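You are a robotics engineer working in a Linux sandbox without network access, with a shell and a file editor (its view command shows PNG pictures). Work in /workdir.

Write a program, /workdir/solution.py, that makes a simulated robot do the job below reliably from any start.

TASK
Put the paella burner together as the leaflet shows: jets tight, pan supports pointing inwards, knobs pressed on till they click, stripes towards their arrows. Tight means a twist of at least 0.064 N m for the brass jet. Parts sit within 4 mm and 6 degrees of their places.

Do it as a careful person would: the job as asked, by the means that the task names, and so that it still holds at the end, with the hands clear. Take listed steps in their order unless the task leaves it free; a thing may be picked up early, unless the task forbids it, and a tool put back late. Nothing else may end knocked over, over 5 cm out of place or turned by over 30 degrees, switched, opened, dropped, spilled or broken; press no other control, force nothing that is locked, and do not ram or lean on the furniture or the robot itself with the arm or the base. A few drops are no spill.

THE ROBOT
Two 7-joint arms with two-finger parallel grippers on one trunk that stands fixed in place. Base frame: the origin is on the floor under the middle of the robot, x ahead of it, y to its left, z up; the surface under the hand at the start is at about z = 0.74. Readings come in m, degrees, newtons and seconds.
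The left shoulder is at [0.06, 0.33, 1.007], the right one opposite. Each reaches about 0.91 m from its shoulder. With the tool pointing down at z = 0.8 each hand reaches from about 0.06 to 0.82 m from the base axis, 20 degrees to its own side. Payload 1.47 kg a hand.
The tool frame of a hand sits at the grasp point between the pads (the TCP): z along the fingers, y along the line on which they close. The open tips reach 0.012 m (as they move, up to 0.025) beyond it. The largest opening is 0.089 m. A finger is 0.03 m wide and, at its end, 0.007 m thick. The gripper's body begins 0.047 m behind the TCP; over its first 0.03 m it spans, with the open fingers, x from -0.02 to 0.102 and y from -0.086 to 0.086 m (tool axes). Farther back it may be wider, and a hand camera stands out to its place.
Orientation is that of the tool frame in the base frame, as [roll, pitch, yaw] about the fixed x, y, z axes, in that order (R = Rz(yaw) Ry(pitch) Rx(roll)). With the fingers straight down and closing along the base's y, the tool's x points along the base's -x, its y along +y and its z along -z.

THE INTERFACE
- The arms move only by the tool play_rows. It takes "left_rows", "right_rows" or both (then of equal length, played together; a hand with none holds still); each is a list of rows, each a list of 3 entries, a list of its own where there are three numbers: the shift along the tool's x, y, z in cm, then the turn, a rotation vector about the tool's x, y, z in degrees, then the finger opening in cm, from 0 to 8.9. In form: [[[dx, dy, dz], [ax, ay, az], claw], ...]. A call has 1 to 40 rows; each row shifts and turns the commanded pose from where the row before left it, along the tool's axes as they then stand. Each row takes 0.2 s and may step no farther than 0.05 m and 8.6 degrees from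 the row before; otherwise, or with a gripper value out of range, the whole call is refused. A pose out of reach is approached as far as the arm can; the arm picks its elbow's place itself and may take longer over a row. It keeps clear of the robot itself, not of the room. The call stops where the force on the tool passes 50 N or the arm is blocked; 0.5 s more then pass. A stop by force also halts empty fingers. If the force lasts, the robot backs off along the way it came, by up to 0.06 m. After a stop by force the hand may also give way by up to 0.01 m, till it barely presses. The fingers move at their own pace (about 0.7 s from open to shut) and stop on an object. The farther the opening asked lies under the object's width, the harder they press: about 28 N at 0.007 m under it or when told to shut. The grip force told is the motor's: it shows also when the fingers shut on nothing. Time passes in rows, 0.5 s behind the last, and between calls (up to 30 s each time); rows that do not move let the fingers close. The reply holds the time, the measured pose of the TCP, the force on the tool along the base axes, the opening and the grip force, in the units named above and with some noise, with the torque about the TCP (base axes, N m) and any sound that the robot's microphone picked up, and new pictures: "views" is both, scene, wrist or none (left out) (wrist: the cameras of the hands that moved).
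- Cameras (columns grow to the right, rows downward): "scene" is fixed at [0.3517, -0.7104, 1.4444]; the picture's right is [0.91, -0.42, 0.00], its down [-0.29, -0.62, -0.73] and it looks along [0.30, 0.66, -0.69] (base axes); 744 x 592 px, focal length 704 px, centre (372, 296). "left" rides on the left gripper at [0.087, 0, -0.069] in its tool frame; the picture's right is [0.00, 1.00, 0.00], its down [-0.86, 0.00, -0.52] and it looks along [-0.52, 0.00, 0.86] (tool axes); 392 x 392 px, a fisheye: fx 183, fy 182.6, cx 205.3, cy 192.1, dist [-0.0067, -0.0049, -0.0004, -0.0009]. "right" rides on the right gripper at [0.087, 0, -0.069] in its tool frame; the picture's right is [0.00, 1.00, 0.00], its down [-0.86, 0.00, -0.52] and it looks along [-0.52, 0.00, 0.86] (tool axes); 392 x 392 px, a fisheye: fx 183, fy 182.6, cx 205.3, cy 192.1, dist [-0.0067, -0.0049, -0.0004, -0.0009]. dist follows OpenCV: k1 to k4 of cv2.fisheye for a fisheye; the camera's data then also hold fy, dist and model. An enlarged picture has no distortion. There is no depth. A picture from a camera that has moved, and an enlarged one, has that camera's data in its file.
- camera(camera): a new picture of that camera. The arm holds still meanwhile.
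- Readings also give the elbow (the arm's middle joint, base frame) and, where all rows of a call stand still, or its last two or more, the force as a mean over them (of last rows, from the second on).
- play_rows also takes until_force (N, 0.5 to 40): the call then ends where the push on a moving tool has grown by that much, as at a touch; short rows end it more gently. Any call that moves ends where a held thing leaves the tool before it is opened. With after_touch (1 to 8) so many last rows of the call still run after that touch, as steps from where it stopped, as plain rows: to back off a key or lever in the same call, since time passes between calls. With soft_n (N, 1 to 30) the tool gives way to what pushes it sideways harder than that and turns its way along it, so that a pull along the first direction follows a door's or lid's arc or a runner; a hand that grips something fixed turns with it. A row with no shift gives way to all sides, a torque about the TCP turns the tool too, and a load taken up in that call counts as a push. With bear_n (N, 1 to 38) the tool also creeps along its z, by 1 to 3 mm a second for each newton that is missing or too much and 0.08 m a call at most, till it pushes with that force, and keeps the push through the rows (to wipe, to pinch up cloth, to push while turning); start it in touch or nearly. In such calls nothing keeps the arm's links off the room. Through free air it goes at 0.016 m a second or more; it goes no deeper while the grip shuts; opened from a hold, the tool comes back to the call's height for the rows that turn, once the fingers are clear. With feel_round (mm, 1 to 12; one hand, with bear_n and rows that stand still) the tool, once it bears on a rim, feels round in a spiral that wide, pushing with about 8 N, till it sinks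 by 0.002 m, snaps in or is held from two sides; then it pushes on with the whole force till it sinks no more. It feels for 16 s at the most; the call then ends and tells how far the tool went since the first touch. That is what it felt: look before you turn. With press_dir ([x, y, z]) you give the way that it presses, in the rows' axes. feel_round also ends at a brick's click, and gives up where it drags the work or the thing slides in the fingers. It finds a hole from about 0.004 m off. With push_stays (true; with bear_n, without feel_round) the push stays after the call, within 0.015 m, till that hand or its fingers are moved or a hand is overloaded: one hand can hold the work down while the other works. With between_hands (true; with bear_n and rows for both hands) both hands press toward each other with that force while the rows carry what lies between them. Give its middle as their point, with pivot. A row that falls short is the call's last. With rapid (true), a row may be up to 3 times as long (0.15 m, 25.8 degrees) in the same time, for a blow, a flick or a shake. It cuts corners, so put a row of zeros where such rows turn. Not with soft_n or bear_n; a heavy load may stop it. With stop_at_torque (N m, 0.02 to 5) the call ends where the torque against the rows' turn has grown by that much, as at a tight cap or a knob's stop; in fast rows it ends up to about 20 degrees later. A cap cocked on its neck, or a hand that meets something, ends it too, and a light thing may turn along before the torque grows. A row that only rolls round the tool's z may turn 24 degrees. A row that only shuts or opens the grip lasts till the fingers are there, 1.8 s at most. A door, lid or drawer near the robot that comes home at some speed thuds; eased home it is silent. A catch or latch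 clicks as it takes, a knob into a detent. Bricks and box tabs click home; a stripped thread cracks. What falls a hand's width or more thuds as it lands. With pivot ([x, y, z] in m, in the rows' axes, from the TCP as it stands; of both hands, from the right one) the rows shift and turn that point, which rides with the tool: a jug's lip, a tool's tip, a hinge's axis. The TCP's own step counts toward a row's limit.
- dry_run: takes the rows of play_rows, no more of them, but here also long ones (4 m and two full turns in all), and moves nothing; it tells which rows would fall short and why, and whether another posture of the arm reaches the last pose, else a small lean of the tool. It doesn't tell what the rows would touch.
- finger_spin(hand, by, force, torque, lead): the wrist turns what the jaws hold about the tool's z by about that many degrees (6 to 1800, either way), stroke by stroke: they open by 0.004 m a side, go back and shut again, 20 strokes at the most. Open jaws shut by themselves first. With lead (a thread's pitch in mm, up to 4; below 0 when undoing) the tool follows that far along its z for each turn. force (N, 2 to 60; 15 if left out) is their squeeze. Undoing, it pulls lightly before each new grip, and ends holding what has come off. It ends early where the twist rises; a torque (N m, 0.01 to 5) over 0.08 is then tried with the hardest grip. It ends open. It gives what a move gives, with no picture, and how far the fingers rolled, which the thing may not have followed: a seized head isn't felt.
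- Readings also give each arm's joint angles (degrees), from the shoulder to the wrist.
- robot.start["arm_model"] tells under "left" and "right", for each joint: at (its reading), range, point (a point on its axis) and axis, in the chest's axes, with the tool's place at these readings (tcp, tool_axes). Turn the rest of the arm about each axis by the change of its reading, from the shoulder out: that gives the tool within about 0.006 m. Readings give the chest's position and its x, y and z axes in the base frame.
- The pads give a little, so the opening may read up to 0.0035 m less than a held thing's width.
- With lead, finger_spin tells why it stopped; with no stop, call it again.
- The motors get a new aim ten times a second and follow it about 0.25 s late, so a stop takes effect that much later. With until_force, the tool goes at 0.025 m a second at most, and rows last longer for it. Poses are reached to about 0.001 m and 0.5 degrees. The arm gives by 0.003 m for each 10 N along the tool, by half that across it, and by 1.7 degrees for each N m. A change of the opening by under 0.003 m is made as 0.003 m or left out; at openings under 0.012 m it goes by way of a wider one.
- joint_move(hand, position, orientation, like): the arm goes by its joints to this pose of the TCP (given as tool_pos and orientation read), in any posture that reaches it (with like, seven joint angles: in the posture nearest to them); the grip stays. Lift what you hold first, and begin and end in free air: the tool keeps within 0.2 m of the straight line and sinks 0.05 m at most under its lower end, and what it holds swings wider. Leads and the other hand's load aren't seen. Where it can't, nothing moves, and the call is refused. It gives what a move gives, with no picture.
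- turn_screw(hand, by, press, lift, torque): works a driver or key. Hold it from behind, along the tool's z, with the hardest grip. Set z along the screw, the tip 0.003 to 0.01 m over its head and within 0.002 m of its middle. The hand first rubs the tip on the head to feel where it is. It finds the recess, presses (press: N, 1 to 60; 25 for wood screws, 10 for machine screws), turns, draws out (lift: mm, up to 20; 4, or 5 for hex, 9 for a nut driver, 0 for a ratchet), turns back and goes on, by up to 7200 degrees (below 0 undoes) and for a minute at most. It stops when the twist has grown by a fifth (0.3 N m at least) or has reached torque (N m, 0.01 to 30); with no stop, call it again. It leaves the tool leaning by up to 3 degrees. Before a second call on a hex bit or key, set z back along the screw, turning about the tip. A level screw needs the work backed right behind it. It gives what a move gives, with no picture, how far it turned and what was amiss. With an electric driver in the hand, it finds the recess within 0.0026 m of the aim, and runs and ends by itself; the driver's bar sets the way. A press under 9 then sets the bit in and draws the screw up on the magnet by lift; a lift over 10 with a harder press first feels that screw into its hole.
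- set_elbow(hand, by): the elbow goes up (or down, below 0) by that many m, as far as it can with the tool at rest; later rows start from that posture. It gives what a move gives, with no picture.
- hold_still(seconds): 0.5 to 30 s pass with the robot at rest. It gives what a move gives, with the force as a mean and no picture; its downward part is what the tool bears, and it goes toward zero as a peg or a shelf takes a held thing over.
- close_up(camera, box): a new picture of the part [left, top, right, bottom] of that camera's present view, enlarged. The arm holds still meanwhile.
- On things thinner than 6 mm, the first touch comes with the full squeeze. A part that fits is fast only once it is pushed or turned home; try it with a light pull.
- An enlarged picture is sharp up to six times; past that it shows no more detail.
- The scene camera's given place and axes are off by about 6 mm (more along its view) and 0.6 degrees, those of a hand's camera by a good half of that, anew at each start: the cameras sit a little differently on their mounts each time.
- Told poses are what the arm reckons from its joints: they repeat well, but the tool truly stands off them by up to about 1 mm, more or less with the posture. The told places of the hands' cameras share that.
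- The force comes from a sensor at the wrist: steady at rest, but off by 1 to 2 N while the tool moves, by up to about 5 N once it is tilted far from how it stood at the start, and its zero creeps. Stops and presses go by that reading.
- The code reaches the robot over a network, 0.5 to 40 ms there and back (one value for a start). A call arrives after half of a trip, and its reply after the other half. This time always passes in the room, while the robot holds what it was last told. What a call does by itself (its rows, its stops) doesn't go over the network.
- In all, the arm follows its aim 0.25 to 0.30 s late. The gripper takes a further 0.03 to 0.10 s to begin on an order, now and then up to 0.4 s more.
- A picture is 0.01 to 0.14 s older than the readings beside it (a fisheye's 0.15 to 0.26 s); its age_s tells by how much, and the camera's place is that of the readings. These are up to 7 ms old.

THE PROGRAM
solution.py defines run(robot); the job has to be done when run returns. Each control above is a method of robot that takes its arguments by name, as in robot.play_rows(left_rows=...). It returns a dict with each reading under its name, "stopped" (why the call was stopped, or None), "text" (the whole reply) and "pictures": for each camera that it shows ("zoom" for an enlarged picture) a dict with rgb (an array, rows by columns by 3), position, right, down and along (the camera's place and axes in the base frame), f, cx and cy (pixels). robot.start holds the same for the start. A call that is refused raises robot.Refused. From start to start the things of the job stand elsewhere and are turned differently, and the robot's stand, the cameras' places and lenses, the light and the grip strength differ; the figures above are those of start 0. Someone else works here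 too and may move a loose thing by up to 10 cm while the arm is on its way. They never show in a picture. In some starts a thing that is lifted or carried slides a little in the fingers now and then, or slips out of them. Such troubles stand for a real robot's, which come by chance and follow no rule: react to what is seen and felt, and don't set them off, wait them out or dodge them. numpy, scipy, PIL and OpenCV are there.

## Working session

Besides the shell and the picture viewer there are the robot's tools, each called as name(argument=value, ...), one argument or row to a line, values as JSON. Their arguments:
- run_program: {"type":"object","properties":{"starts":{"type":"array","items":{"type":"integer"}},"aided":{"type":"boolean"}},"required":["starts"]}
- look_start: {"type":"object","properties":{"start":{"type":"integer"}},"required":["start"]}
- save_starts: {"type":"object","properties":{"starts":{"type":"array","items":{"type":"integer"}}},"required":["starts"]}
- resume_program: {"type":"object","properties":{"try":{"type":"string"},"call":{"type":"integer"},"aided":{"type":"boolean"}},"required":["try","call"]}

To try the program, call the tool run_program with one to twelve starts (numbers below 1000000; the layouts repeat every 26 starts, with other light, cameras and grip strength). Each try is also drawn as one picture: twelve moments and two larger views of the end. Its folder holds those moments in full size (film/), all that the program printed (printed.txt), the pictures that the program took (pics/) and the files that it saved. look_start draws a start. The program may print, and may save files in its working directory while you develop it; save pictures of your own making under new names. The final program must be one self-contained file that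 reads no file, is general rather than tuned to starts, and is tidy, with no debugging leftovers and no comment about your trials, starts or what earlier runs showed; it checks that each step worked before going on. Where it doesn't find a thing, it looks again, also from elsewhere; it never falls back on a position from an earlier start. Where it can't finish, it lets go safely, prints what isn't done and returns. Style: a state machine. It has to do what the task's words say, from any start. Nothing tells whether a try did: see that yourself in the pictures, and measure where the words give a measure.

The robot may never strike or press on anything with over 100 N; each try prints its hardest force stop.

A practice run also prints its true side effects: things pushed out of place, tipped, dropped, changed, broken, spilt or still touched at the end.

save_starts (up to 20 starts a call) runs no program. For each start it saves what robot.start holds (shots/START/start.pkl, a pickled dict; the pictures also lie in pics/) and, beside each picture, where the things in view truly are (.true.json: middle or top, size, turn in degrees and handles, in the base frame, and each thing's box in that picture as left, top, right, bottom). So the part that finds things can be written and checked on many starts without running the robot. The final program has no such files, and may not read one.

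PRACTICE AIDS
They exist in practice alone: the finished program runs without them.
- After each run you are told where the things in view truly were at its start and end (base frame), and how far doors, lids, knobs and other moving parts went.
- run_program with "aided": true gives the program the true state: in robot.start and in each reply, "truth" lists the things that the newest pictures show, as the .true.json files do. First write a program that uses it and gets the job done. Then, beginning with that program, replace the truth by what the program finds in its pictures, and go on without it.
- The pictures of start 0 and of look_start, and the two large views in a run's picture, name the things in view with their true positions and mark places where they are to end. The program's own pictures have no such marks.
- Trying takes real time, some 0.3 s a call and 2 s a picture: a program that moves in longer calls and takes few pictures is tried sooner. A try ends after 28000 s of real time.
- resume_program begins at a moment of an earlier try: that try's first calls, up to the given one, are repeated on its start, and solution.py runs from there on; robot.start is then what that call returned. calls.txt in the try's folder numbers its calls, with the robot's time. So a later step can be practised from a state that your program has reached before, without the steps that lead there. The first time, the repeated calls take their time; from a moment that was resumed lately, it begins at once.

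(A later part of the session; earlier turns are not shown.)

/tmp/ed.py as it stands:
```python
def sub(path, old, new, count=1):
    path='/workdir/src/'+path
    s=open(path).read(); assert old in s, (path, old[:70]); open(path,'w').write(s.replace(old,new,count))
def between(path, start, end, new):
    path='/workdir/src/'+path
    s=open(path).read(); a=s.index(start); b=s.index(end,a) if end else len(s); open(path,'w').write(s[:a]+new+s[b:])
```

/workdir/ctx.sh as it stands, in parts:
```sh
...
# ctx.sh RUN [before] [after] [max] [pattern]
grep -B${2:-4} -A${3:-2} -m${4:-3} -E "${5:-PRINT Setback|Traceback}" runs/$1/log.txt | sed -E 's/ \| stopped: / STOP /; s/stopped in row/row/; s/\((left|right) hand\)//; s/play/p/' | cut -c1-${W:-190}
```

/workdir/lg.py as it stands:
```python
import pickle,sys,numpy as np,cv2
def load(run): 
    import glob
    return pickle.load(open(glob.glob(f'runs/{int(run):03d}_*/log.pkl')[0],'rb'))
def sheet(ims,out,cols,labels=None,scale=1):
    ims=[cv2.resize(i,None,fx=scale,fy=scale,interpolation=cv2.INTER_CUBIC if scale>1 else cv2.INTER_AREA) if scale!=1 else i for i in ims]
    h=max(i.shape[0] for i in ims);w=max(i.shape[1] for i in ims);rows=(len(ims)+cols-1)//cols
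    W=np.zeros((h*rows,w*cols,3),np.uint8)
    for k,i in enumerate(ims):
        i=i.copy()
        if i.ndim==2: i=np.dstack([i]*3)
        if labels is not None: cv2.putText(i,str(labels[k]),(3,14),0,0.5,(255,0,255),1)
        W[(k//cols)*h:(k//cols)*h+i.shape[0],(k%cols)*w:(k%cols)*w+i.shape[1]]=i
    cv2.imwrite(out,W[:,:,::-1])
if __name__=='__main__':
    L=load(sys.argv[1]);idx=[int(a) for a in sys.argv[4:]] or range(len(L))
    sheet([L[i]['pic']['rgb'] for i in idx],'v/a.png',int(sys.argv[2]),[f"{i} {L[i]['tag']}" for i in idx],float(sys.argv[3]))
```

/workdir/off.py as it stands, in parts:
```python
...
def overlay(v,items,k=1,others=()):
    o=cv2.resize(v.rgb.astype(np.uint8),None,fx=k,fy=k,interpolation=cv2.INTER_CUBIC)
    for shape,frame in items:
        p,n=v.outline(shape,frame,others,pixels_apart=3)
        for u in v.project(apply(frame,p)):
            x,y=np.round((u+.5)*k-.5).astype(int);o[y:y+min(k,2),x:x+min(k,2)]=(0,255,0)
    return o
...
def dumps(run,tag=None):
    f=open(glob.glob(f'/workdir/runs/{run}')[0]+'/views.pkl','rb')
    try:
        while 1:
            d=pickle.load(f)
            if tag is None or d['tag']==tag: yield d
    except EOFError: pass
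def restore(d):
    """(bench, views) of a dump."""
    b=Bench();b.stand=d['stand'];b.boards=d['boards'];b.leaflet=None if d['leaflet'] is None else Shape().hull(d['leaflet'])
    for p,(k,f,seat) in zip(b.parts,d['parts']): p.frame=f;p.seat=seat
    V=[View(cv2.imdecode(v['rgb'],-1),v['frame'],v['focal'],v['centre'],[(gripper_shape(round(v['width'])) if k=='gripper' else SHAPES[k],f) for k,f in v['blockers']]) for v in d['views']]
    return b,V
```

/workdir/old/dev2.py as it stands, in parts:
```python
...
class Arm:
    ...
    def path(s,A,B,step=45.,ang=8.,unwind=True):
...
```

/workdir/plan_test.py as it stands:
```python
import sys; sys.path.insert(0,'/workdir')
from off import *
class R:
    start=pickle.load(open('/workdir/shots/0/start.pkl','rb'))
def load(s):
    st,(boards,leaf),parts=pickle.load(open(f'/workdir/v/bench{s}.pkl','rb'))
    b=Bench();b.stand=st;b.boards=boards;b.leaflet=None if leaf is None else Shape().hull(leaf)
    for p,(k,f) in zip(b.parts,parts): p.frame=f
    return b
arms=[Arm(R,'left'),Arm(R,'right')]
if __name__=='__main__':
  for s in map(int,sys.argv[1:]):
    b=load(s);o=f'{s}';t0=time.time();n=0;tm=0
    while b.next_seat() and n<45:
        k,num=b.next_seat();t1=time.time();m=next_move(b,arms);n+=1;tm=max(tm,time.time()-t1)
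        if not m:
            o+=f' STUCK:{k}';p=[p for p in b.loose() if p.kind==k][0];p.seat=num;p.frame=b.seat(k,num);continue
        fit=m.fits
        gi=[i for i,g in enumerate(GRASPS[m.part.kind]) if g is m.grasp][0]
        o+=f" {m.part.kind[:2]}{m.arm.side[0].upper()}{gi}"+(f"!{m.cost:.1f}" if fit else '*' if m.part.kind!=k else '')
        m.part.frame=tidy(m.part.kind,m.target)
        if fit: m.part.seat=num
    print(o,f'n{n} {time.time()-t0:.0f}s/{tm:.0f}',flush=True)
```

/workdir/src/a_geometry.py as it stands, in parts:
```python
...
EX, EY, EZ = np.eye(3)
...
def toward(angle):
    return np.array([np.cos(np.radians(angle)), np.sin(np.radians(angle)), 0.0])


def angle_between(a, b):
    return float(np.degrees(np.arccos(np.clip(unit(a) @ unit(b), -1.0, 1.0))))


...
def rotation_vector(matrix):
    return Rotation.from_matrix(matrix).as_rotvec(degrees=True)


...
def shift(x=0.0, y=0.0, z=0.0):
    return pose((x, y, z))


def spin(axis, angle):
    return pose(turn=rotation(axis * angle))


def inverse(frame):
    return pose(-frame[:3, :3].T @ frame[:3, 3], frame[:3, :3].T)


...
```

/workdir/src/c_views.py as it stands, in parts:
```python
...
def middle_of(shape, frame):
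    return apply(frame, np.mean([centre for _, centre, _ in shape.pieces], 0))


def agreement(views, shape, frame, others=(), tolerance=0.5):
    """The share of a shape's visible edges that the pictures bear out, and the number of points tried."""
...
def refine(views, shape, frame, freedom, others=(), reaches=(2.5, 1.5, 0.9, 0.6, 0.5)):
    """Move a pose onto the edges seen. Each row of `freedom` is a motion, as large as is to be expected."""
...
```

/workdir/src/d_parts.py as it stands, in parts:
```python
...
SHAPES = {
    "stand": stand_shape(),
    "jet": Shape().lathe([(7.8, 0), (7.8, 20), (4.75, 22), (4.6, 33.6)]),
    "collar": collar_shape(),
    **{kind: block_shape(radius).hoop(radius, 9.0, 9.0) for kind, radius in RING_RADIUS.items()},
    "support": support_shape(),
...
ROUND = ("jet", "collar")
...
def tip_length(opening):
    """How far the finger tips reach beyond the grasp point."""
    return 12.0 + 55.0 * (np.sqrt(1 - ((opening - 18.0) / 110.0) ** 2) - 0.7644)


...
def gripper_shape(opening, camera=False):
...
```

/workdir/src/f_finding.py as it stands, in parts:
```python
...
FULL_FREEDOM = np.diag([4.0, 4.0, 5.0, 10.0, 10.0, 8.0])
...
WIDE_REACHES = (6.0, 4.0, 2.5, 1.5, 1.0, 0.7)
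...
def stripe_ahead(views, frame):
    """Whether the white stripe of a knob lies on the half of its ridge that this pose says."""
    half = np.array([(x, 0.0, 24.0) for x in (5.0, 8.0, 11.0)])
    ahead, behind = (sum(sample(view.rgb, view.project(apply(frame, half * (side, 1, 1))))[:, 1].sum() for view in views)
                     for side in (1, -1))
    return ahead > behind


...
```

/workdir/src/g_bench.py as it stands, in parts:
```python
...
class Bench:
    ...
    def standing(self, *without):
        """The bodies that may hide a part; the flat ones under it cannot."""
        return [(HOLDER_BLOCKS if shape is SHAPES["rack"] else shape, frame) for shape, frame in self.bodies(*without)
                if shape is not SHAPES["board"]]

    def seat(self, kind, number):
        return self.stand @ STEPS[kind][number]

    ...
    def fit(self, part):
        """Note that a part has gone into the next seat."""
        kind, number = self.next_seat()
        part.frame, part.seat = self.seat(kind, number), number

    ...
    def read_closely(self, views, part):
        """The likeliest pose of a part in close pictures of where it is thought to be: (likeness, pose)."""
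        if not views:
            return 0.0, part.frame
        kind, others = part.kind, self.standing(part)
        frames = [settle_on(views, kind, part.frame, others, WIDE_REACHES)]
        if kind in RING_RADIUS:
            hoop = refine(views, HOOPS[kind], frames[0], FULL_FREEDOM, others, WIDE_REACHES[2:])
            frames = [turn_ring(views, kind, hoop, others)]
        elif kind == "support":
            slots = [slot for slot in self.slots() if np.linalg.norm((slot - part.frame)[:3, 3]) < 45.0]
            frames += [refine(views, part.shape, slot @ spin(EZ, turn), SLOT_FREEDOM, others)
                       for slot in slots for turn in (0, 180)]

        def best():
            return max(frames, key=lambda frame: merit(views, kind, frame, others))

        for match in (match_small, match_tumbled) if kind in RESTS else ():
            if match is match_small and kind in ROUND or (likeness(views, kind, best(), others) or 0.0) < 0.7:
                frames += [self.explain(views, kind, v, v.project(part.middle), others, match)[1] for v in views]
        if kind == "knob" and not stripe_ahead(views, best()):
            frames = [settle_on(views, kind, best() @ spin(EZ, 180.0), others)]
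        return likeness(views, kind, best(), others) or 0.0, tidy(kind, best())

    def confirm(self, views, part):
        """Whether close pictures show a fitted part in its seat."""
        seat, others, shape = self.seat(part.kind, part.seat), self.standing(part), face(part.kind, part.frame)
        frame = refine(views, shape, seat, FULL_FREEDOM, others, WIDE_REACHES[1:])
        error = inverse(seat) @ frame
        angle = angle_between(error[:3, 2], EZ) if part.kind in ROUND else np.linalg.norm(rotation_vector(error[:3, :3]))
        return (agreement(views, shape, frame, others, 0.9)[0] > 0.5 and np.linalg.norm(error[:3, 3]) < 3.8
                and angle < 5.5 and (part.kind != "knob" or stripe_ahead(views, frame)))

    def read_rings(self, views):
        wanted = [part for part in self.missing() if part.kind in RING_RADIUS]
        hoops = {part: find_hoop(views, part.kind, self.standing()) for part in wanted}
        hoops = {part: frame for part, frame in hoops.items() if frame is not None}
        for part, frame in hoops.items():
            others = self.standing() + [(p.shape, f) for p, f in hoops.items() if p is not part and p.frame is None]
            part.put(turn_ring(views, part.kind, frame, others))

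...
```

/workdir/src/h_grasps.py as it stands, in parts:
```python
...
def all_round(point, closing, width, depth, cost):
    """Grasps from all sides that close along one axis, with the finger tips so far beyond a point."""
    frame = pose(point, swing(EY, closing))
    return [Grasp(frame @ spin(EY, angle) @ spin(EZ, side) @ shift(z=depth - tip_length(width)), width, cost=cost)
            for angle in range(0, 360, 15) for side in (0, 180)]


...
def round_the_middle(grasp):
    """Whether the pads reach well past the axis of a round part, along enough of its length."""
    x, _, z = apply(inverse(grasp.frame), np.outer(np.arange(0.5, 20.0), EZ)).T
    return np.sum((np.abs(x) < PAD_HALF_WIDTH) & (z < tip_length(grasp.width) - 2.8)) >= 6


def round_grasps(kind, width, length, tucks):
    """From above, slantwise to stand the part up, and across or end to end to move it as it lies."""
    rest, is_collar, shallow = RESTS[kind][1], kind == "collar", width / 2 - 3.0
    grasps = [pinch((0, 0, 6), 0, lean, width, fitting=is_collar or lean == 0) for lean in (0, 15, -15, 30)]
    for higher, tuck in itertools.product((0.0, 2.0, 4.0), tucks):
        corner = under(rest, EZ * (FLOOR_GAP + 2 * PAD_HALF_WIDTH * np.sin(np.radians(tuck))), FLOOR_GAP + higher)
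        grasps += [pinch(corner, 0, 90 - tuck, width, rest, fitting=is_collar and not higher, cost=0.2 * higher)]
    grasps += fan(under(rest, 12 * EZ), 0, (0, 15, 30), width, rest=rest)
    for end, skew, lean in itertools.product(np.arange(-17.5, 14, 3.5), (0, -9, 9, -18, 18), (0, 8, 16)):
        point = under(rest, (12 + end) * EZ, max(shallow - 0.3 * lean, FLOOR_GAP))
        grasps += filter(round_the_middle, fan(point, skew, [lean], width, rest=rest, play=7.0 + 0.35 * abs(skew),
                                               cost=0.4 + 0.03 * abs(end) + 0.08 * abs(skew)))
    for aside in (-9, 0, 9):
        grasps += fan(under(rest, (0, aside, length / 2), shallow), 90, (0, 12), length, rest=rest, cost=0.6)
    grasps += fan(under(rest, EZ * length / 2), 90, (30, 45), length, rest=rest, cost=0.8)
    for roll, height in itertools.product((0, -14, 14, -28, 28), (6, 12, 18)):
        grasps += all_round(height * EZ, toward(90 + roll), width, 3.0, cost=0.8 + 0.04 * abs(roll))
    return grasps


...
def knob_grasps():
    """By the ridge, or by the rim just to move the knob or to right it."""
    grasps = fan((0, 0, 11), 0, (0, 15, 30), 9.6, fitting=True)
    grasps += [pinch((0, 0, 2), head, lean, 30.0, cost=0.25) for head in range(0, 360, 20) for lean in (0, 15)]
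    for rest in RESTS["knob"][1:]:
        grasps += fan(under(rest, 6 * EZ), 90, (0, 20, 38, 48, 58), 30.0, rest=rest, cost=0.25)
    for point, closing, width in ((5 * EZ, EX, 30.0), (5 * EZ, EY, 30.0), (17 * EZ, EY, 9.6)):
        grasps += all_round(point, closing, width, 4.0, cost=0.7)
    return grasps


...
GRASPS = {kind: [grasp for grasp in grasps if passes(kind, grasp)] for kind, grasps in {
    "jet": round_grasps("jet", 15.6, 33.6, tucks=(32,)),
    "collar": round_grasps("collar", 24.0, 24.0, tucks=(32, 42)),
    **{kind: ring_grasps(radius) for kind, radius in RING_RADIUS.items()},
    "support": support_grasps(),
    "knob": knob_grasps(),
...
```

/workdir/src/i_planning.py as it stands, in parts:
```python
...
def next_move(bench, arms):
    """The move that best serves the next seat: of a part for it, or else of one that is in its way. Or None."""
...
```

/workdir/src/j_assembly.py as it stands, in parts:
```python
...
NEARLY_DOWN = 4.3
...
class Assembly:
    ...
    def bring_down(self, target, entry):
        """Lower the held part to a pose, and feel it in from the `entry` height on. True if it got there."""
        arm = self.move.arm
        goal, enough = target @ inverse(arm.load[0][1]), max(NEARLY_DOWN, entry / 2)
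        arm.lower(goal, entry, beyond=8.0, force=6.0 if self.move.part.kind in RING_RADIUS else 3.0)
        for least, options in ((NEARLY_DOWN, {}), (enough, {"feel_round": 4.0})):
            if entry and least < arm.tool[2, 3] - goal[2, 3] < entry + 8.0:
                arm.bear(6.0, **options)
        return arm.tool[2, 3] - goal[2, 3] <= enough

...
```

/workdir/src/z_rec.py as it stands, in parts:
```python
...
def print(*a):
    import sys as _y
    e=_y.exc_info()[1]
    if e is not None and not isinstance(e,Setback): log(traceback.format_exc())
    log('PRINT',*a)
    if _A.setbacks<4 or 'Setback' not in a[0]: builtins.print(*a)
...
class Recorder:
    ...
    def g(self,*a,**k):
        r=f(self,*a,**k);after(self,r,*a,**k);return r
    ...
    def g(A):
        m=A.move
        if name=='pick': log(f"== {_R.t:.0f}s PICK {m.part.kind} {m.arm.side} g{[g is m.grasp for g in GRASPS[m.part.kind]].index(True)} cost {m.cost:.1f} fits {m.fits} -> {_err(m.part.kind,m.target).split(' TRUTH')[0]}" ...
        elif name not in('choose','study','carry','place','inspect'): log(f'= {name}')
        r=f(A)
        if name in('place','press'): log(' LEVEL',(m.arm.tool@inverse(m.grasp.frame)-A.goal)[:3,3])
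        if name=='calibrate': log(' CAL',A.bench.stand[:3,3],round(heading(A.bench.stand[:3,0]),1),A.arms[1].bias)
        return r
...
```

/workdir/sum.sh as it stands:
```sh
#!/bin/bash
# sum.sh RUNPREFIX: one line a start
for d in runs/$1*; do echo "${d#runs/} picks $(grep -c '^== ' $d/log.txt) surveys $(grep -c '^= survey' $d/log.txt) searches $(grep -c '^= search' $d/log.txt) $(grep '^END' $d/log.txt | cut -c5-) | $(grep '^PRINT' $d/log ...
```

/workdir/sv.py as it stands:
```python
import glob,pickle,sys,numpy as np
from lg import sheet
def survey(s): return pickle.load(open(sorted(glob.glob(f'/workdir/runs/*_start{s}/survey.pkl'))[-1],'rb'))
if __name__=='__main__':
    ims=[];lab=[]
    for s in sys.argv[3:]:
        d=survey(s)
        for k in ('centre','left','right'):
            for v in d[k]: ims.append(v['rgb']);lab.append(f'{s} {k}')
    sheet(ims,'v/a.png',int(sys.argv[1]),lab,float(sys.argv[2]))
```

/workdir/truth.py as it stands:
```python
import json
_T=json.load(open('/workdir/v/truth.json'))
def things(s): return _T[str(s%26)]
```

```bash
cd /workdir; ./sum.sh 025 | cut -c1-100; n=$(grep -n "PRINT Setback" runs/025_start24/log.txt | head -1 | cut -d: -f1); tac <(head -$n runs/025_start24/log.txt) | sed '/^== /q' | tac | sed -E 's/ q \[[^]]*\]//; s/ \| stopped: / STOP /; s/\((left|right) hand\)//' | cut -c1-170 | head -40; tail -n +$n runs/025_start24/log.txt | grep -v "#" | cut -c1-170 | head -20
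```

```text
025_start10 picks 17 surveys 1 searches 0 1317s sim, 1303s real, cpu 119, calls 573 | 1 The burner i
025_start14 picks 18 surveys 1 searches 0 1313s sim, 1303s real, cpu 113, calls 591 | 1 The burner i
025_start19 picks 16 surveys 1 searches 1 1234s sim, 1189s real, cpu 93, calls 550 | 1 The burner is
025_start20 picks 18 surveys 1 searches 0 1352s sim, 1349s real, cpu 119, calls 589 | 1 The burner i
025_start21 picks 24 surveys 2 searches 1 1778s sim, 1818s real, cpu 253, calls 821 | 2 fingers did 
025_start24 picks 15 surveys 7 searches 0 1422s sim, 1445s real, cpu 140, calls 717 | 1 support does
025_start3 picks 15 surveys 1 searches 0 1142s sim, 1137s real, cpu 98, calls 515 | 1 The burner is 
== 947s PICK support left g5 cost 0.6 fits True -> [699. 138.7 798.] t0 h42
 #377 950s l play8  [631.6 -184.3 885.1] w17.6 f [0.1 0.1 1.] 
 #378 953s l play9 until=3.0 [632.3 -184.5 851.7] w17.6 f [-0.5 0. 1.3] 
 #379 954s l play2  [631.3 -185. 853.] w17.6 f [0. -0.2 1.1] 
 #380 958s l play21 until=3.0 [631.3 -184.4 824.4] w17.6 f [-0.2 0.4 0.9] 
 #381 959s l play2  [632.7 -184.9 824.4] w17.6 f [0.1 0. 1.3] 
 #382 960s l play1  [632.5 -185. 824.3] w10.1 f [-0.5 0.2 1.3] 
 #383 963s l play10 until=9.0 [632. -185.4 860.3] w10.1 f [0.3 -0.1 -0.4] 
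 #384 965s l play6  [632.3 -185.1 929.6] w10.1 f [-0.4 -0.1 -0.5] 
 #385 970s l play26  [710.4 151. 932.3] w10.1 f [-0.1 0. -0.6] 
 #386 973s l play9 until=3.0 [712.1 150.1 899.2] w10.1 f [-0.1 0.2 -0.8] 
 STAND [0.4 -1.3 -0.] agree [0.89, 242.0]
 HOLD d [-0.2 -0. -1.] r [-0. -0.1 0.] agree [0.67, 43.0] nominal: [699.4 138.3 862.1] t1 h42 TRUTH d[1.6 1.7 -3.1] t4 y42.0
 #390 976s l play9 until=3.0 [712.3 149.9 864.9] w10.1 f [-0.1 0.3 -0.9] 
 #391 977s l play2  [713.2 149.1 865.8] w10.1 f [0.1 -0.1 -0.7] 
 #392 979s l play29 until=3.0 [713.8 149.3 860.2] w10.1 f [0.1 0.1 0.4] stopped in row 8 : TOUCH; 
 #393 982s l play8 bear_=6.0 [713.9 149.2 860.2] w10.1 f [-1.8 0.5 4.7] 
 #394 994s l play8 bear_=6.0 feel_=4.0 [709.3 145.6 848.2] w10.1 f [0. 0.7 0.9] the left tool went since the first touch: [-0.0045, -0.0034, -0.0122] | stopped in row 8 :
 LEVEL [-2.8 -3.1 13.]
 #395 996s l play7  [709.2 145.7 929.6] w10.1 f [0. 0.2 -0.9] 
 #396 997s l play4  [712.6 150.5 928.9] w10.1 f [0.1 0.1 -0.8] 
 #397 999s l play9 until=3.0 [712.9 151. 898.5] w10.1 f [-0.2 0.3 -0.7] 
 STAND [0.6 -1.3 -0.] agree [0.87, 243.0]
 HOLD d [-0.2 -0. -1.1] r [0. -0.1 -0.] agree [0.67, 43.0] nominal: [699.9 139.1 861.5] t0 h42 TRUTH d[2.1 0.9 -3.5] t4 y42.0
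 #401 1003s l play9 until=3.0 [713.6 150.3 865.4] w10.1 f [-0.3 0. -0.6] 
 #402 1004s l play2  [713.1 149. 865.3] w10.1 f [-0.2 0.1 -0.8] 
 #403 1006s l play29 until=3.0 [713.7 149.6 860.3] w10.1 f [-0.1 0.6 0.9] stopped in row 7 : TOUCH; 
 #404 1008s l play8 bear_=6.0 [713.7 149.5 860.3] w10.1 f [-2. 1.2 5.] 
 #405 1021s l play8 bear_=6.0 feel_=4.0 [708.8 144.8 849.2] w10.1 f [-0.2 1. 0.9] the left tool went since the first touch: [-0.0051, -0.0045, -0.0113] | stopped in row 8
 LEVEL [-3.3 -3.3 14.1]
 #406 1023s l play7  [708.7 144.3 929.3] w10.1 f [-0.1 0.2 -0.6] 
 #407 1024s l play4  [712.2 151.3 929.2] w10.1 f [-0.2 0.4 -0.9] 
 #408 1027s l play9 until=3.0 [712.7 151.5 898.1] w10.1 f [0.1 0.1 -0.7] 
 STAND [-0.4 -0.3 0.] agree [0.49, 244.0]
 HOLD d [-0.2 0. -0.9] r [0. -0. -0.] agree [0.7, 45.0] nominal: [699.7 139.5 861.3] t0 h42 TRUTH d[3.3 2.5 -8.3] t9 y42.0
 #412 1030s l play9 until=3.0 [712.8 150.5 865.5] w10.1 f [-0.3 0.3 -0.9] 
 #413 1031s l play2  [711.7 150.2 865.4] w10.1 f [-0.3 0.3 -0.7] 
 #414 1033s l play29 until=3.0 [711.8 150.3 863.4] w10.1 f [-0.2 -0.1 0.6] stopped in row 5 : TOUCH; 
 #415 1035s l play8 bear_=6.0 [711.9 150.1 863.4] w10.1 f [-2.3 0.4 4.6] 
 #416 1052s l play8 bear_=6.0 feel_=4.0 [712.5 147.8 863.4] w10.1 f [-0.6 2.1 4.2] the left tool went since the first touch: [0.0005, -0.0021, -0.0004]
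PRINT Setback: the support does not go down to its place.
= recover
 STUDY support [630.4 -153.7 771.5] t107 h-78 TRUTH d[2.6 -0.3 0.5] t73 y-91.0 moved [-1.4 14.1 -52.] like 0.82
 STUDY support [701.4 -286.6 788.1] t0 h-90 TRUTH d[0.6 -2.4 -0.1] t1 y-91.0 moved [0.5 -0. -0.] like 0.94
== 1098s PICK support right g5 cost 0.7 fits True -> [699. 138.7 798.] t0 h42
 STAND [-0.3 -0.2 -0.] agree [0.9, 245.0]
 HOLD d [0.5 -0. 0.2] r [-0. 1.1 0.] agree [0.65, 54.0] nominal: [699.3 138.8 862.5] t0 h42 TRUTH d[1.7 -0.8 -0.5] t1 y42.0
 LEVEL [-0.7 -1.3 -0.4]
 SEATED True support [699. 138.7 798.] t0 h42 TRUTH d[-0. -1.7 -1.] t3 y41.0
== 1148s PICK support right g15 cost 0.2 fits True -> [691.7 7.4 798.] t0 h-48
 STAND [-0.6 -0.4 -0.] agree [0.73, 300.0]
 HOLD d [-0.2 0. 0.7] r [-0. -0.1 0.] agree [0.81, 206.0] nominal: [691.7 7.6 861.] t0 h-48 TRUTH d[1.3 -0.6 -1.] t1 y-48.0
 LEVEL [-0.5 0.9 1.1]
 SEATED False support [691.7 7.4 798.] t0 h-48 TRUTH d[-0.7 -0.4 -1.] t3 y-49.0
 SEATED True support [691.7 7.4 798.] t0 h-48 TRUTH d[-0.7 -0.4 -1.] t3 y-49.0
 STUDY support [702. -167.3 787.6] t1 h-91 TRUTH d[1. -1.7 -0.6] t2 y-91.0 moved [-0.4 0.4 -0.4] like 0.97
== 1224s PICK support right g10 cost 0.5 fits True -> [567.7 146.1 798.] t0 h132
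 STAND [0.4 -0.5 -0.] agree [0.92, 310.0]
 HOLD d [-0.3 0.2 3.5] r [0. -2.7 0.1] agree [0.82, 82.0] nominal: [567.7 145.6 862.1] t0 h132 TRUTH d[0.3 0.4 -2.1] t3 y132.0
 LEVEL [2. -0.8 1.1]
```

```bash
cd /workdir; tail -n +1 runs/025_start24/log.txt | grep -v "#" | tail -22 | cut -c1-150; cat > /tmp/g2.py <<'EOF'
import sys; sys.path.insert(0,'/workdir')
from plan_test import *
out=[]
H=[d for d in dumps('025_start24','hold') if 385<d['n']<412]
for d in (H[0],H[2]):
    b,V=restore(d);out.append(overlay(V[0],[(SHAPES['support'],d['tool']@d['result'])]))
D=[d for d in dumps('025_start24','study') if 416<d['n']<440][0]
b,V=restore(D);out+=[overlay(v,[(SHAPES['support'],D['result'])]) for v in V]
from PIL import Image
Image.fromarray(np.hstack([cv2.resize(o,(392,392)) for o in out])).save('v/a.png')
print(GRASPS['support'][5].frame.round(2)[:3].tolist());print(D['result'].round(2)[:3].tolist())
EOF
python /tmp/g2.py
```

```text
 SEATED False support [691.7 7.4 798.] t0 h-48 TRUTH d[-0.7 -0.4 -1.] t3 y-49.0
 SEATED True support [691.7 7.4 798.] t0 h-48 TRUTH d[-0.7 -0.4 -1.] t3 y-49.0
 STUDY support [702. -167.3 787.6] t1 h-91 TRUTH d[1. -1.7 -0.6] t2 y-91.0 moved [-0.4 0.4 -0.4] like 0.97
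== 1224s PICK support right g10 cost 0.5 fits True -> [567.7 146.1 798.] t0 h132
 STAND [0.4 -0.5 -0.] agree [0.92, 310.0]
 HOLD d [-0.3 0.2 3.5] r [0. -2.7 0.1] agree [0.82, 82.0] nominal: [567.7 145.6 862.1] t0 h132 TRUTH d[0.3 0.4 -2.1] t3 y132.0
 LEVEL [2. -0.8 1.1]
 SEATED True support [567.7 146.1 798.] t0 h132 TRUTH d[2.3 -1.1 -1.] t3 y131.0
= survey
 PARTS su[631 -169 775] kn[583 -271 760] kn[429 -218 761]
= survey
 PARTS su[631 -169 775] kn[583 -271 760] kn[429 -218 761]
= survey
 PARTS su[631 -169 775] kn[583 -271 760] kn[429 -218 761]
= survey
 PARTS su[631 -169 775] kn[583 -271 760] kn[429 -218 761]
= survey
 PARTS su[631 -169 775] kn[583 -271 760] kn[429 -218 761]
= survey
= finish
PRINT Not fitted: 1 x support, 2 x knob.
END 1422s sim, 1445s real, cpu 140, calls 717
[[0.87, -0.0, 0.5, -6.33], [0.0, -1.0, -0.0, 0.0], [0.5, 0.0, -0.87, 75.22]]
[[0.06, -1.0, -0.0, 632.04], [-0.28, -0.01, -0.96, -124.05], [0.96, 0.06, -0.28, 805.26]]
```

View /workdir/v/a.png

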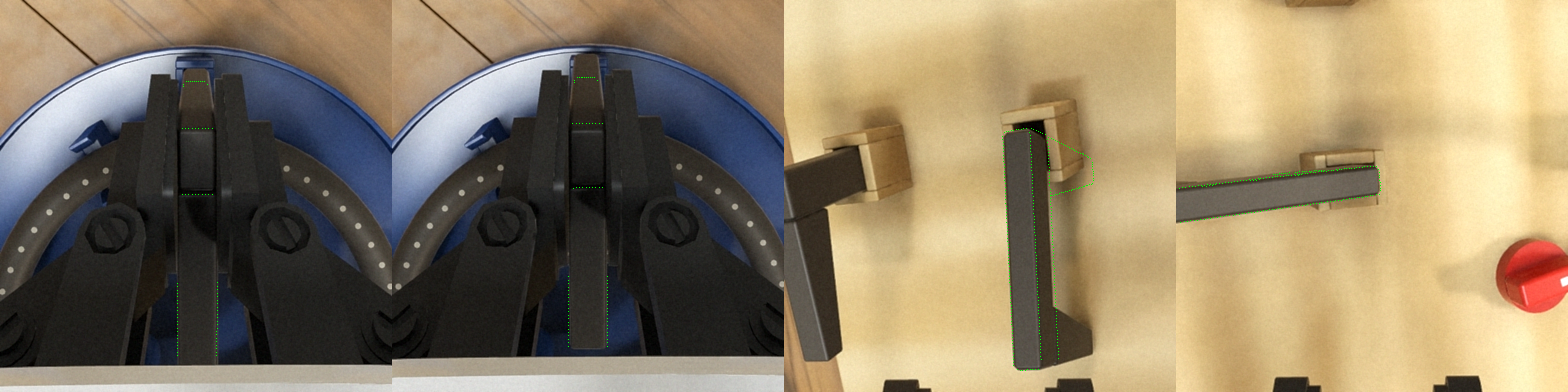

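```bash
cd /workdir; grep -v "#" runs/025_start21/log.txt | grep -B3 -A3 "PRINT Setback" | sed -E 's/ nominal:.*TRUTH/ T/; s/agree/a/' | cut -c1-140 | grep -v -E "^= rec|^--|STAND"; cat > /tmp/c1.py <<'EOF'
import sys; sys.path.insert(0,'/workdir')
from off import *
for run in sorted(glob.glob('runs/02[345]_*')):
    for d in dumps(run[5:],'inspect'):
        k=d['parts'][d['part']][0]
        if k!='support' or len(d['views'])!=2: continue
        b,V=restore(d);p=b.parts[d['part']];seat=b.seat(k,p.seat);o=b.standing(p)
        f=refine(V,p.shape,seat,FULL_FREEDOM,o,WIDE_REACHES[1:]);e=inverse(seat)@f;a=agreement(V,p.shape,f,o,0.9)[0]
        if np.linalg.norm(e[:3,3])>2.6 or np.linalg.norm(rotation_vector(e[:3,:3]))>4.4 or a<0.6: print(run[5:],d['n'],e[:3,3],rotation_vector(e[:3,:3]),round(a,2))
EOF
python /tmp/c1.py
```

```text
 STUDY jet [428.3 -438.7 744.8] t35 h28 TRUTH d[316.7 259.7 13.2] t90 y-163.0 moved [-28.5 -6. -3.] like 0.31
 STUDY jet [743.7 -179. 757.8] t90 h-164 TRUTH d[1.3 0. 0.2] t90 y-163.0 moved [0.4 -1.7 -0.] like 0.9
== 152s PICK jet right g357 cost 4.8 fits False -> [565.7 -206.8 757.8] t90 h133
PRINT Setback: the fingers did not close on the jet.
 STUDY jet [742.8 -174.1 757.8] t90 h-173 TRUTH d[2.2 0.1 0.2] t90 y98.0 moved [-0.8 4.9 0.] like 0.88
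== 187s PICK jet right g311 cost 4.0 fits False -> [565.7 -206.8 757.8] t90 h133
PRINT Setback: the fingers did not close on the jet.
 STUDY jet [743.4 -164.6 757.8] t90 h-175 TRUTH d[1.6 -0.4 0.2] t90 y97.0 moved [0.5 9.5 0.] like 0.87
== 223s PICK jet right g351 cost 4.1 fits False -> [565.7 -206.8 757.8] t90 h133
 SEATED True collar [575.9 76. 772.] t0 h-2 TRUTH d[0.1 0. 0.] t0 y-144.0
 STUDY small ring [739.1 396. 759.1] t0 h-4 TRUTH d[0.9 0. -0.1] t0 y-94.0 moved [-0.1 -0.2 2.3] like 0.94
== 1094s PICK small ring left g5 cost 0.3 fits True -> [667.8 72.5 793.] t0 h-2
PRINT Setback: the part slipped out of the left hand.
= search
 PARTS sm[736 396 759] la[735 382 758] su[570 -18 809] su[728 -313 802] su[772 -182 800] su[577 169 811] kn[531 -269 760] kn[616 -273 760]
 SEATED False support [736. 135.7 798.] t0 h43 TRUTH d[-0. -1.7 -1.] t3 y43.0
 SEATED False support [736. 135.7 798.] t0 h43 TRUTH d[-0. -1.7 -1.] t3 y43.0
 SEATED False support [736. 135.7 798.] t0 h43 TRUTH d[-0. -1.7 -1.] t3 y43.0
PRINT Setback: the support is not seen to sit in its seat.
 STUDY support [735. 133.2 797.9] t1 h43 TRUTH d[1. 0.8 -0.9] t3 y43.0 moved [-1. -2.5 -0.1] like 0.94
== 1712s PICK support left g21 cost 0.2 fits True -> [736. 135.7 798.] t0 h43
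023_start1 536 [-2.3 -1.3  1.8] [-0.6 -0.8  0.2] 0.94
024_start12 449 [-1.  -2.7  1.5] [-1.4 -1.9 -0.2] 0.92
024_start13 378 [-2.1 -2.   0.8] [-1.1 -1.   0. ] 0.95
024_start13 439 [-0.9 -2.8  0.3] [-1.9 -1.6  0.3] 0.95
024_start15 470 [-2.6  0.1  1.6] [ 0.6 -0.8  0.3] 0.88
024_start15 625 [-3.  -0.8 -0.6] [-0.5  0.  -0.4] 0.92
024_start18 428 [-0.8 -3.1  2. ] [-1.8 -2.3 -0.5] 0.95
024_start18 460 [ 0.3 -1.1  2.4] [-0.2 -1.  -0.4] 0.87
024_start23 351 [-1.7 -1.8  0.9] [-1.2 -1.9  0.3] 0.92
024_start23 381 [ 2.3 -1.5  1.9] [-0.4 -3.7  0. ] 0.89
025_start10 376 [-2.7 -1.5 -0.1] [-1.1 -0.5 -0.3] 0.92
025_start10 405 [-2.1 -2.2 -0.4] [-1.7 -0.6 -0.1] 0.93
025_start14 399 [-3.2 -0.4  1.6] [-0.2  0.  -0.4] 0.93
025_start14 433 [ 1.8 -0.1  2.3] [ 0.6 -3.8 -0.4] 0.91
025_start21 588 [11.2  8.8 -0.7] [  7.5 -10.7  -0.3] 0.77
025_start21 769 [-4.4 -2.8  0.7] [-1.6  1.1  0.6] 0.93
025_start21 777 [-2.9 -1.9 -2.3] [-0.5 -2.  -0.4] 0.89
025_start21 805 [-4.5 -1.8 -0.1] [-1.3  1.2  0.2] 0.91
025_start21 812 [-3.  -1.1 -1.5] [-0.4 -1.8 -0.5] 0.91
025_start24 487 [-4.2 -0.2 -1.8] [ 0.9  0.9 -0.2] 0.92
025_start3 379 [-2.6 -0.4  0.5] [-0.3 -0.6 -0.1] 0.91
```

```bash
cd /workdir; grep -A8 -E "== (152|187|223)s" runs/025_start21/log.txt | grep -E "play(1|2[0-9]) " | sed -E 's/ q \[[^]]*\]//; s/ \| stopped: / STOP /' | cut -c1-120; cat > /tmp/g3.py <<'EOF'
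import sys; sys.path.insert(0,'/workdir')
from plan_test import *
D=[d for d in dumps('025_start21','study')]
out=[]
for d,gi in ((D[1],357),(D[2],311)):
    b,V=restore(d);f=d['result'];p=b.parts[d['part']];p.frame=f;g=GRASPS['jet'][gi]
    T=f@g.frame;print(gi,'tool',T[:3,3],'in part',g.frame[:3].round(2).tolist(),g.cost,g.play)
    out+=[overlay(v,[(p.shape,f),(gripper_shape(g.opening),T)]) for v in V]
from PIL import Image
Image.fromarray(np.hstack([cv2.resize(o,(392,392)) for o in out])).save('v/a.png')
EOF
python /tmp/g3.py
```

```text
 #91 169s r play21 until=3.0 [738.1 -181.5 778.3] w26.0 f [-0.1 0.4 -0.1] 
 #93 171s r play1  [739.4 -182.1 785.2] w0.0 f [-0.2 -0.1 5.6] 
 #108 206s r play21 until=3.0 [740.1 -175.4 780.4] w22.8 f [0. 0. 0.] 
 #110 207s r play1  [742.2 -175.9 785.1] w0.0 f [-0.3 0.2 5.9] 
 #124 241s r play21 until=3.0 [737. -166.5 779.] w22.8 f [-0.2 0. -0.3] 
 #125 242s r play1  [737. -166.5 779.2] w14.8 f [-0.1 0.1 0.] 
357 tool [ 738.4 -180.6  779.7] in part [[0.0, 0.0, -1.0, 21.94], [-0.16, -0.99, -0.0, 0.0], [-0.99, 0.16, -0.0, 22.5]] 1.435 10.15
311 tool [ 740.8 -174.3  779.7] in part [[0.0, 0.0, -1.0, 21.94], [0.0, -1.0, -0.0, 0.0], [-1.0, 0.0, -0.0, 19.0]] 0.61 7.0
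```

View /workdir/v/a.png

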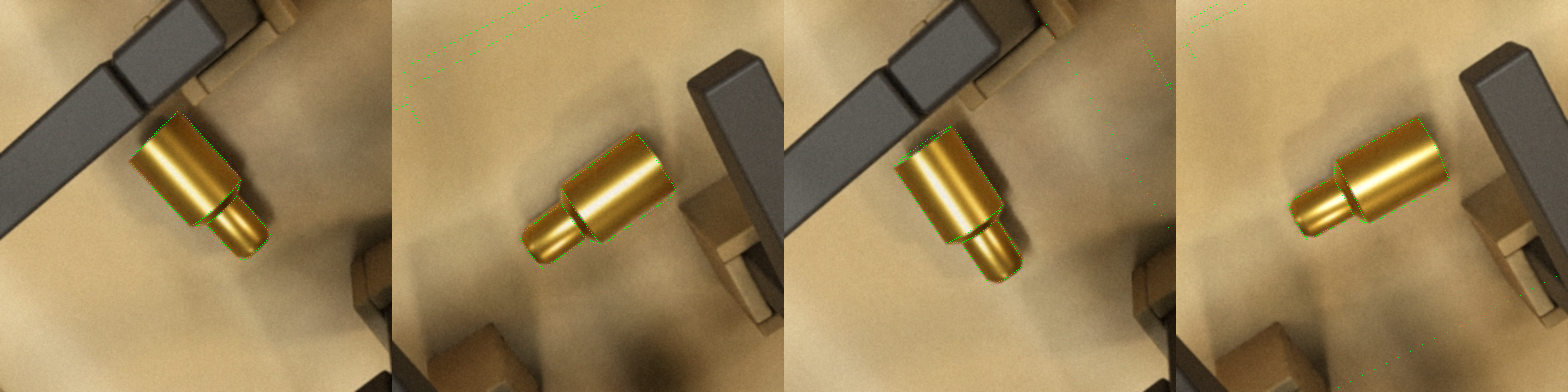

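```bash
cd /workdir; cat > /tmp/e6.py <<'EOF'
import sys; sys.path.insert(0,'/tmp')
from ed import *
sub('h_grasps.py','width / 2 - 3.0','width / 2 - 5.5')
sub('h_grasps.py','tip_length(grasp.width) - 2.8','tip_length(grasp.width) - 4.5')
sub('h_grasps.py','toward(90 + roll), width, 3.0,','toward(90 + roll), width, 5.0,')
sub('h_grasps.py','grasps += all_round(point, closing, width, 4.0, cost=0.7)','grasps += all_round(point, closing, width, 5.0, cost=0.7)')
between('g_bench.py','        error = inverse(seat) @ frame\n','    def read_rings','''        error = inverse(seat) @ frame
        angle = angle_between(error[:3, 2], EZ) if part.kind in ROUND else np.linalg.norm(rotation_vector(error[:3, :3]))
        offset = middle_of(shape, frame) - middle_of(shape, seat)
        return (agreement(views, shape, frame, others, 0.9)[0] > 0.5 and np.linalg.norm(offset) < 4.5 and angle < 6.5
                and (part.kind != "knob" or stripe_ahead(views, frame)))

''')
sub('j_assembly.py','''        for least, options in ((NEARLY_DOWN, {}), (enough, {"feel_round": 4.0})):''','''        for least, options in ((NEARLY_DOWN, {}), (enough, {"feel_round": 4.0}), (NEARLY_DOWN, {})):''')
sub('g_bench.py','''        if kind == "knob" and not stripe''','''        if kind == "support" and best()[2, 2] < 0.9:
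            turns = [shift(z=38.0) @ spin(axis, 180.0) @ shift(z=-38.0) for axis in (EX, EY, EZ)]
            frames += [refine(views, part.shape, best() @ turn @ spin(EZ, roll), FULL_FREEDOM, others, WIDE_REACHES)
                       for turn in (shift(), *turns) for roll in (0, 90, -90)]
        if kind == "knob" and not stripe''')
EOF
python /tmp/e6.py; cat > /tmp/g4.py <<'EOF'
import sys; sys.path.insert(0,'/workdir')
from plan_test import *
D=[d for d in dumps('025_start24','study') if 416<d['n']<440][0]
b,V=restore(D);p=b.parts[D['part']];t0=time.time();sc,f=b.read_closely(V,p);print(round(sc,2),f.round(2)[:3].tolist(),time.time()-t0)
p.frame=f
for q in b.parts:
    if q.kind=='support' and q is not p: b.fit(q)
m=next_move(b,arms);print(m and (m.cost,m.part.kind,m.fits,m.target.round(1)[:3].tolist()))
from PIL import Image
Image.fromarray(np.hstack([cv2.resize(overlay(v,[(p.shape,f)]),(392,392)) for v in V])).save('v/a.png')
EOF
python /tmp/g4.py; cat /tmp/h1.py
```

```text
0.82 [[0.06, -1.0, -0.0, 632.04], [-0.28, -0.01, -0.96, -124.05], [0.96, 0.06, -0.28, 805.26]] 9.090009689331055
None
exec(open('/workdir/off.py').read())
import collections
def find_held(views, kind, frame, tool):
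    shape, (x, y, z) = SHAPES[kind], tool[:3, :3].T
    lever, sway = middle_of(shape, frame) - tool[:3, 3], SW if kind in RING_RADIUS else 0.3
    freedom = [[*slide, 0, 0, 0] for slide in (FX * x, 0.3 * y, FZ * z)]
    freedom += [[*np.cross(np.radians(turn), lever), *turn] for turn in (sway * x, FP * y, sway * z)]
    reaches = WIDE_REACHES[1 if kind in RING_RADIUS else 2:]+(0.5,)
    found = [refine(views, shape, shift(z=-slid) @ frame, freedom, (), reaches) for slid in (0, 4, 8, 12)]
    return max(found, key=lambda f: agreement(views, shape, f,tolerance=TOL)[0] - PR * np.linalg.norm((f - tool@inverse(tool)@frame)[:3, 3]))
SW,FX,FZ,FP,PR,TOL=3,1.5,3,3,0.01,0.5
if len(sys.argv)>1: exec(sys.argv[1])
R=collections.defaultdict(list)
for run in sorted(glob.glob('runs/02[12]_*')):
    for d in dumps(run[5:],'hold'):
        b,V=restore(d);k=d['kind'];T=[t for t in d['truth'] if KIND.get(t['name'])==k]
        if not T: continue
        c={'jet':[0,0,17],'collar':[0,0,12],'knob':[0,0,12],'support':[-24,0,38]}.get(k,[0,0,9])
        f0=d['tool']@d['prior'];t=min(T,key=lambda t:np.linalg.norm(np.array(t['centre'])*1000-apply(f0,c)))
        if np.linalg.norm(np.array(t['centre'])*1000-apply(f0,c))>20: continue
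        f=find_held(V,k,f0,d['tool'])
        e=[np.array(t['centre'])*1000-apply(g,c) for g in (f0,d['tool']@d['result'],f)]
        a=agreement(V,SHAPES[k],f)[0]
        R[k[-4:]].append([np.linalg.norm(x[:2]) for x in e]+[abs(x[2]) for x in e]+[a])
        if np.abs(e[2]).max()>2.6 or np.abs(e[0]).max()>3.5: print(run[9:],d['n'],k,e[0],e[2],round(a,2),round(angle_between(f[:3,2],EZ)),t['tilt'])
for k,r in R.items():
    r=np.array(r);print(k,len(r),'xy rms nominal/old/new',np.sqrt((r[:,:3]**2).mean(0)).round(2).tolist(),'z',np.sqrt((r[:,3:6]**2).mean(0)).round(2).tolist(),'agree min/med',r[:,6].min().round(2),np.median(r[:,6]).round(2))
```

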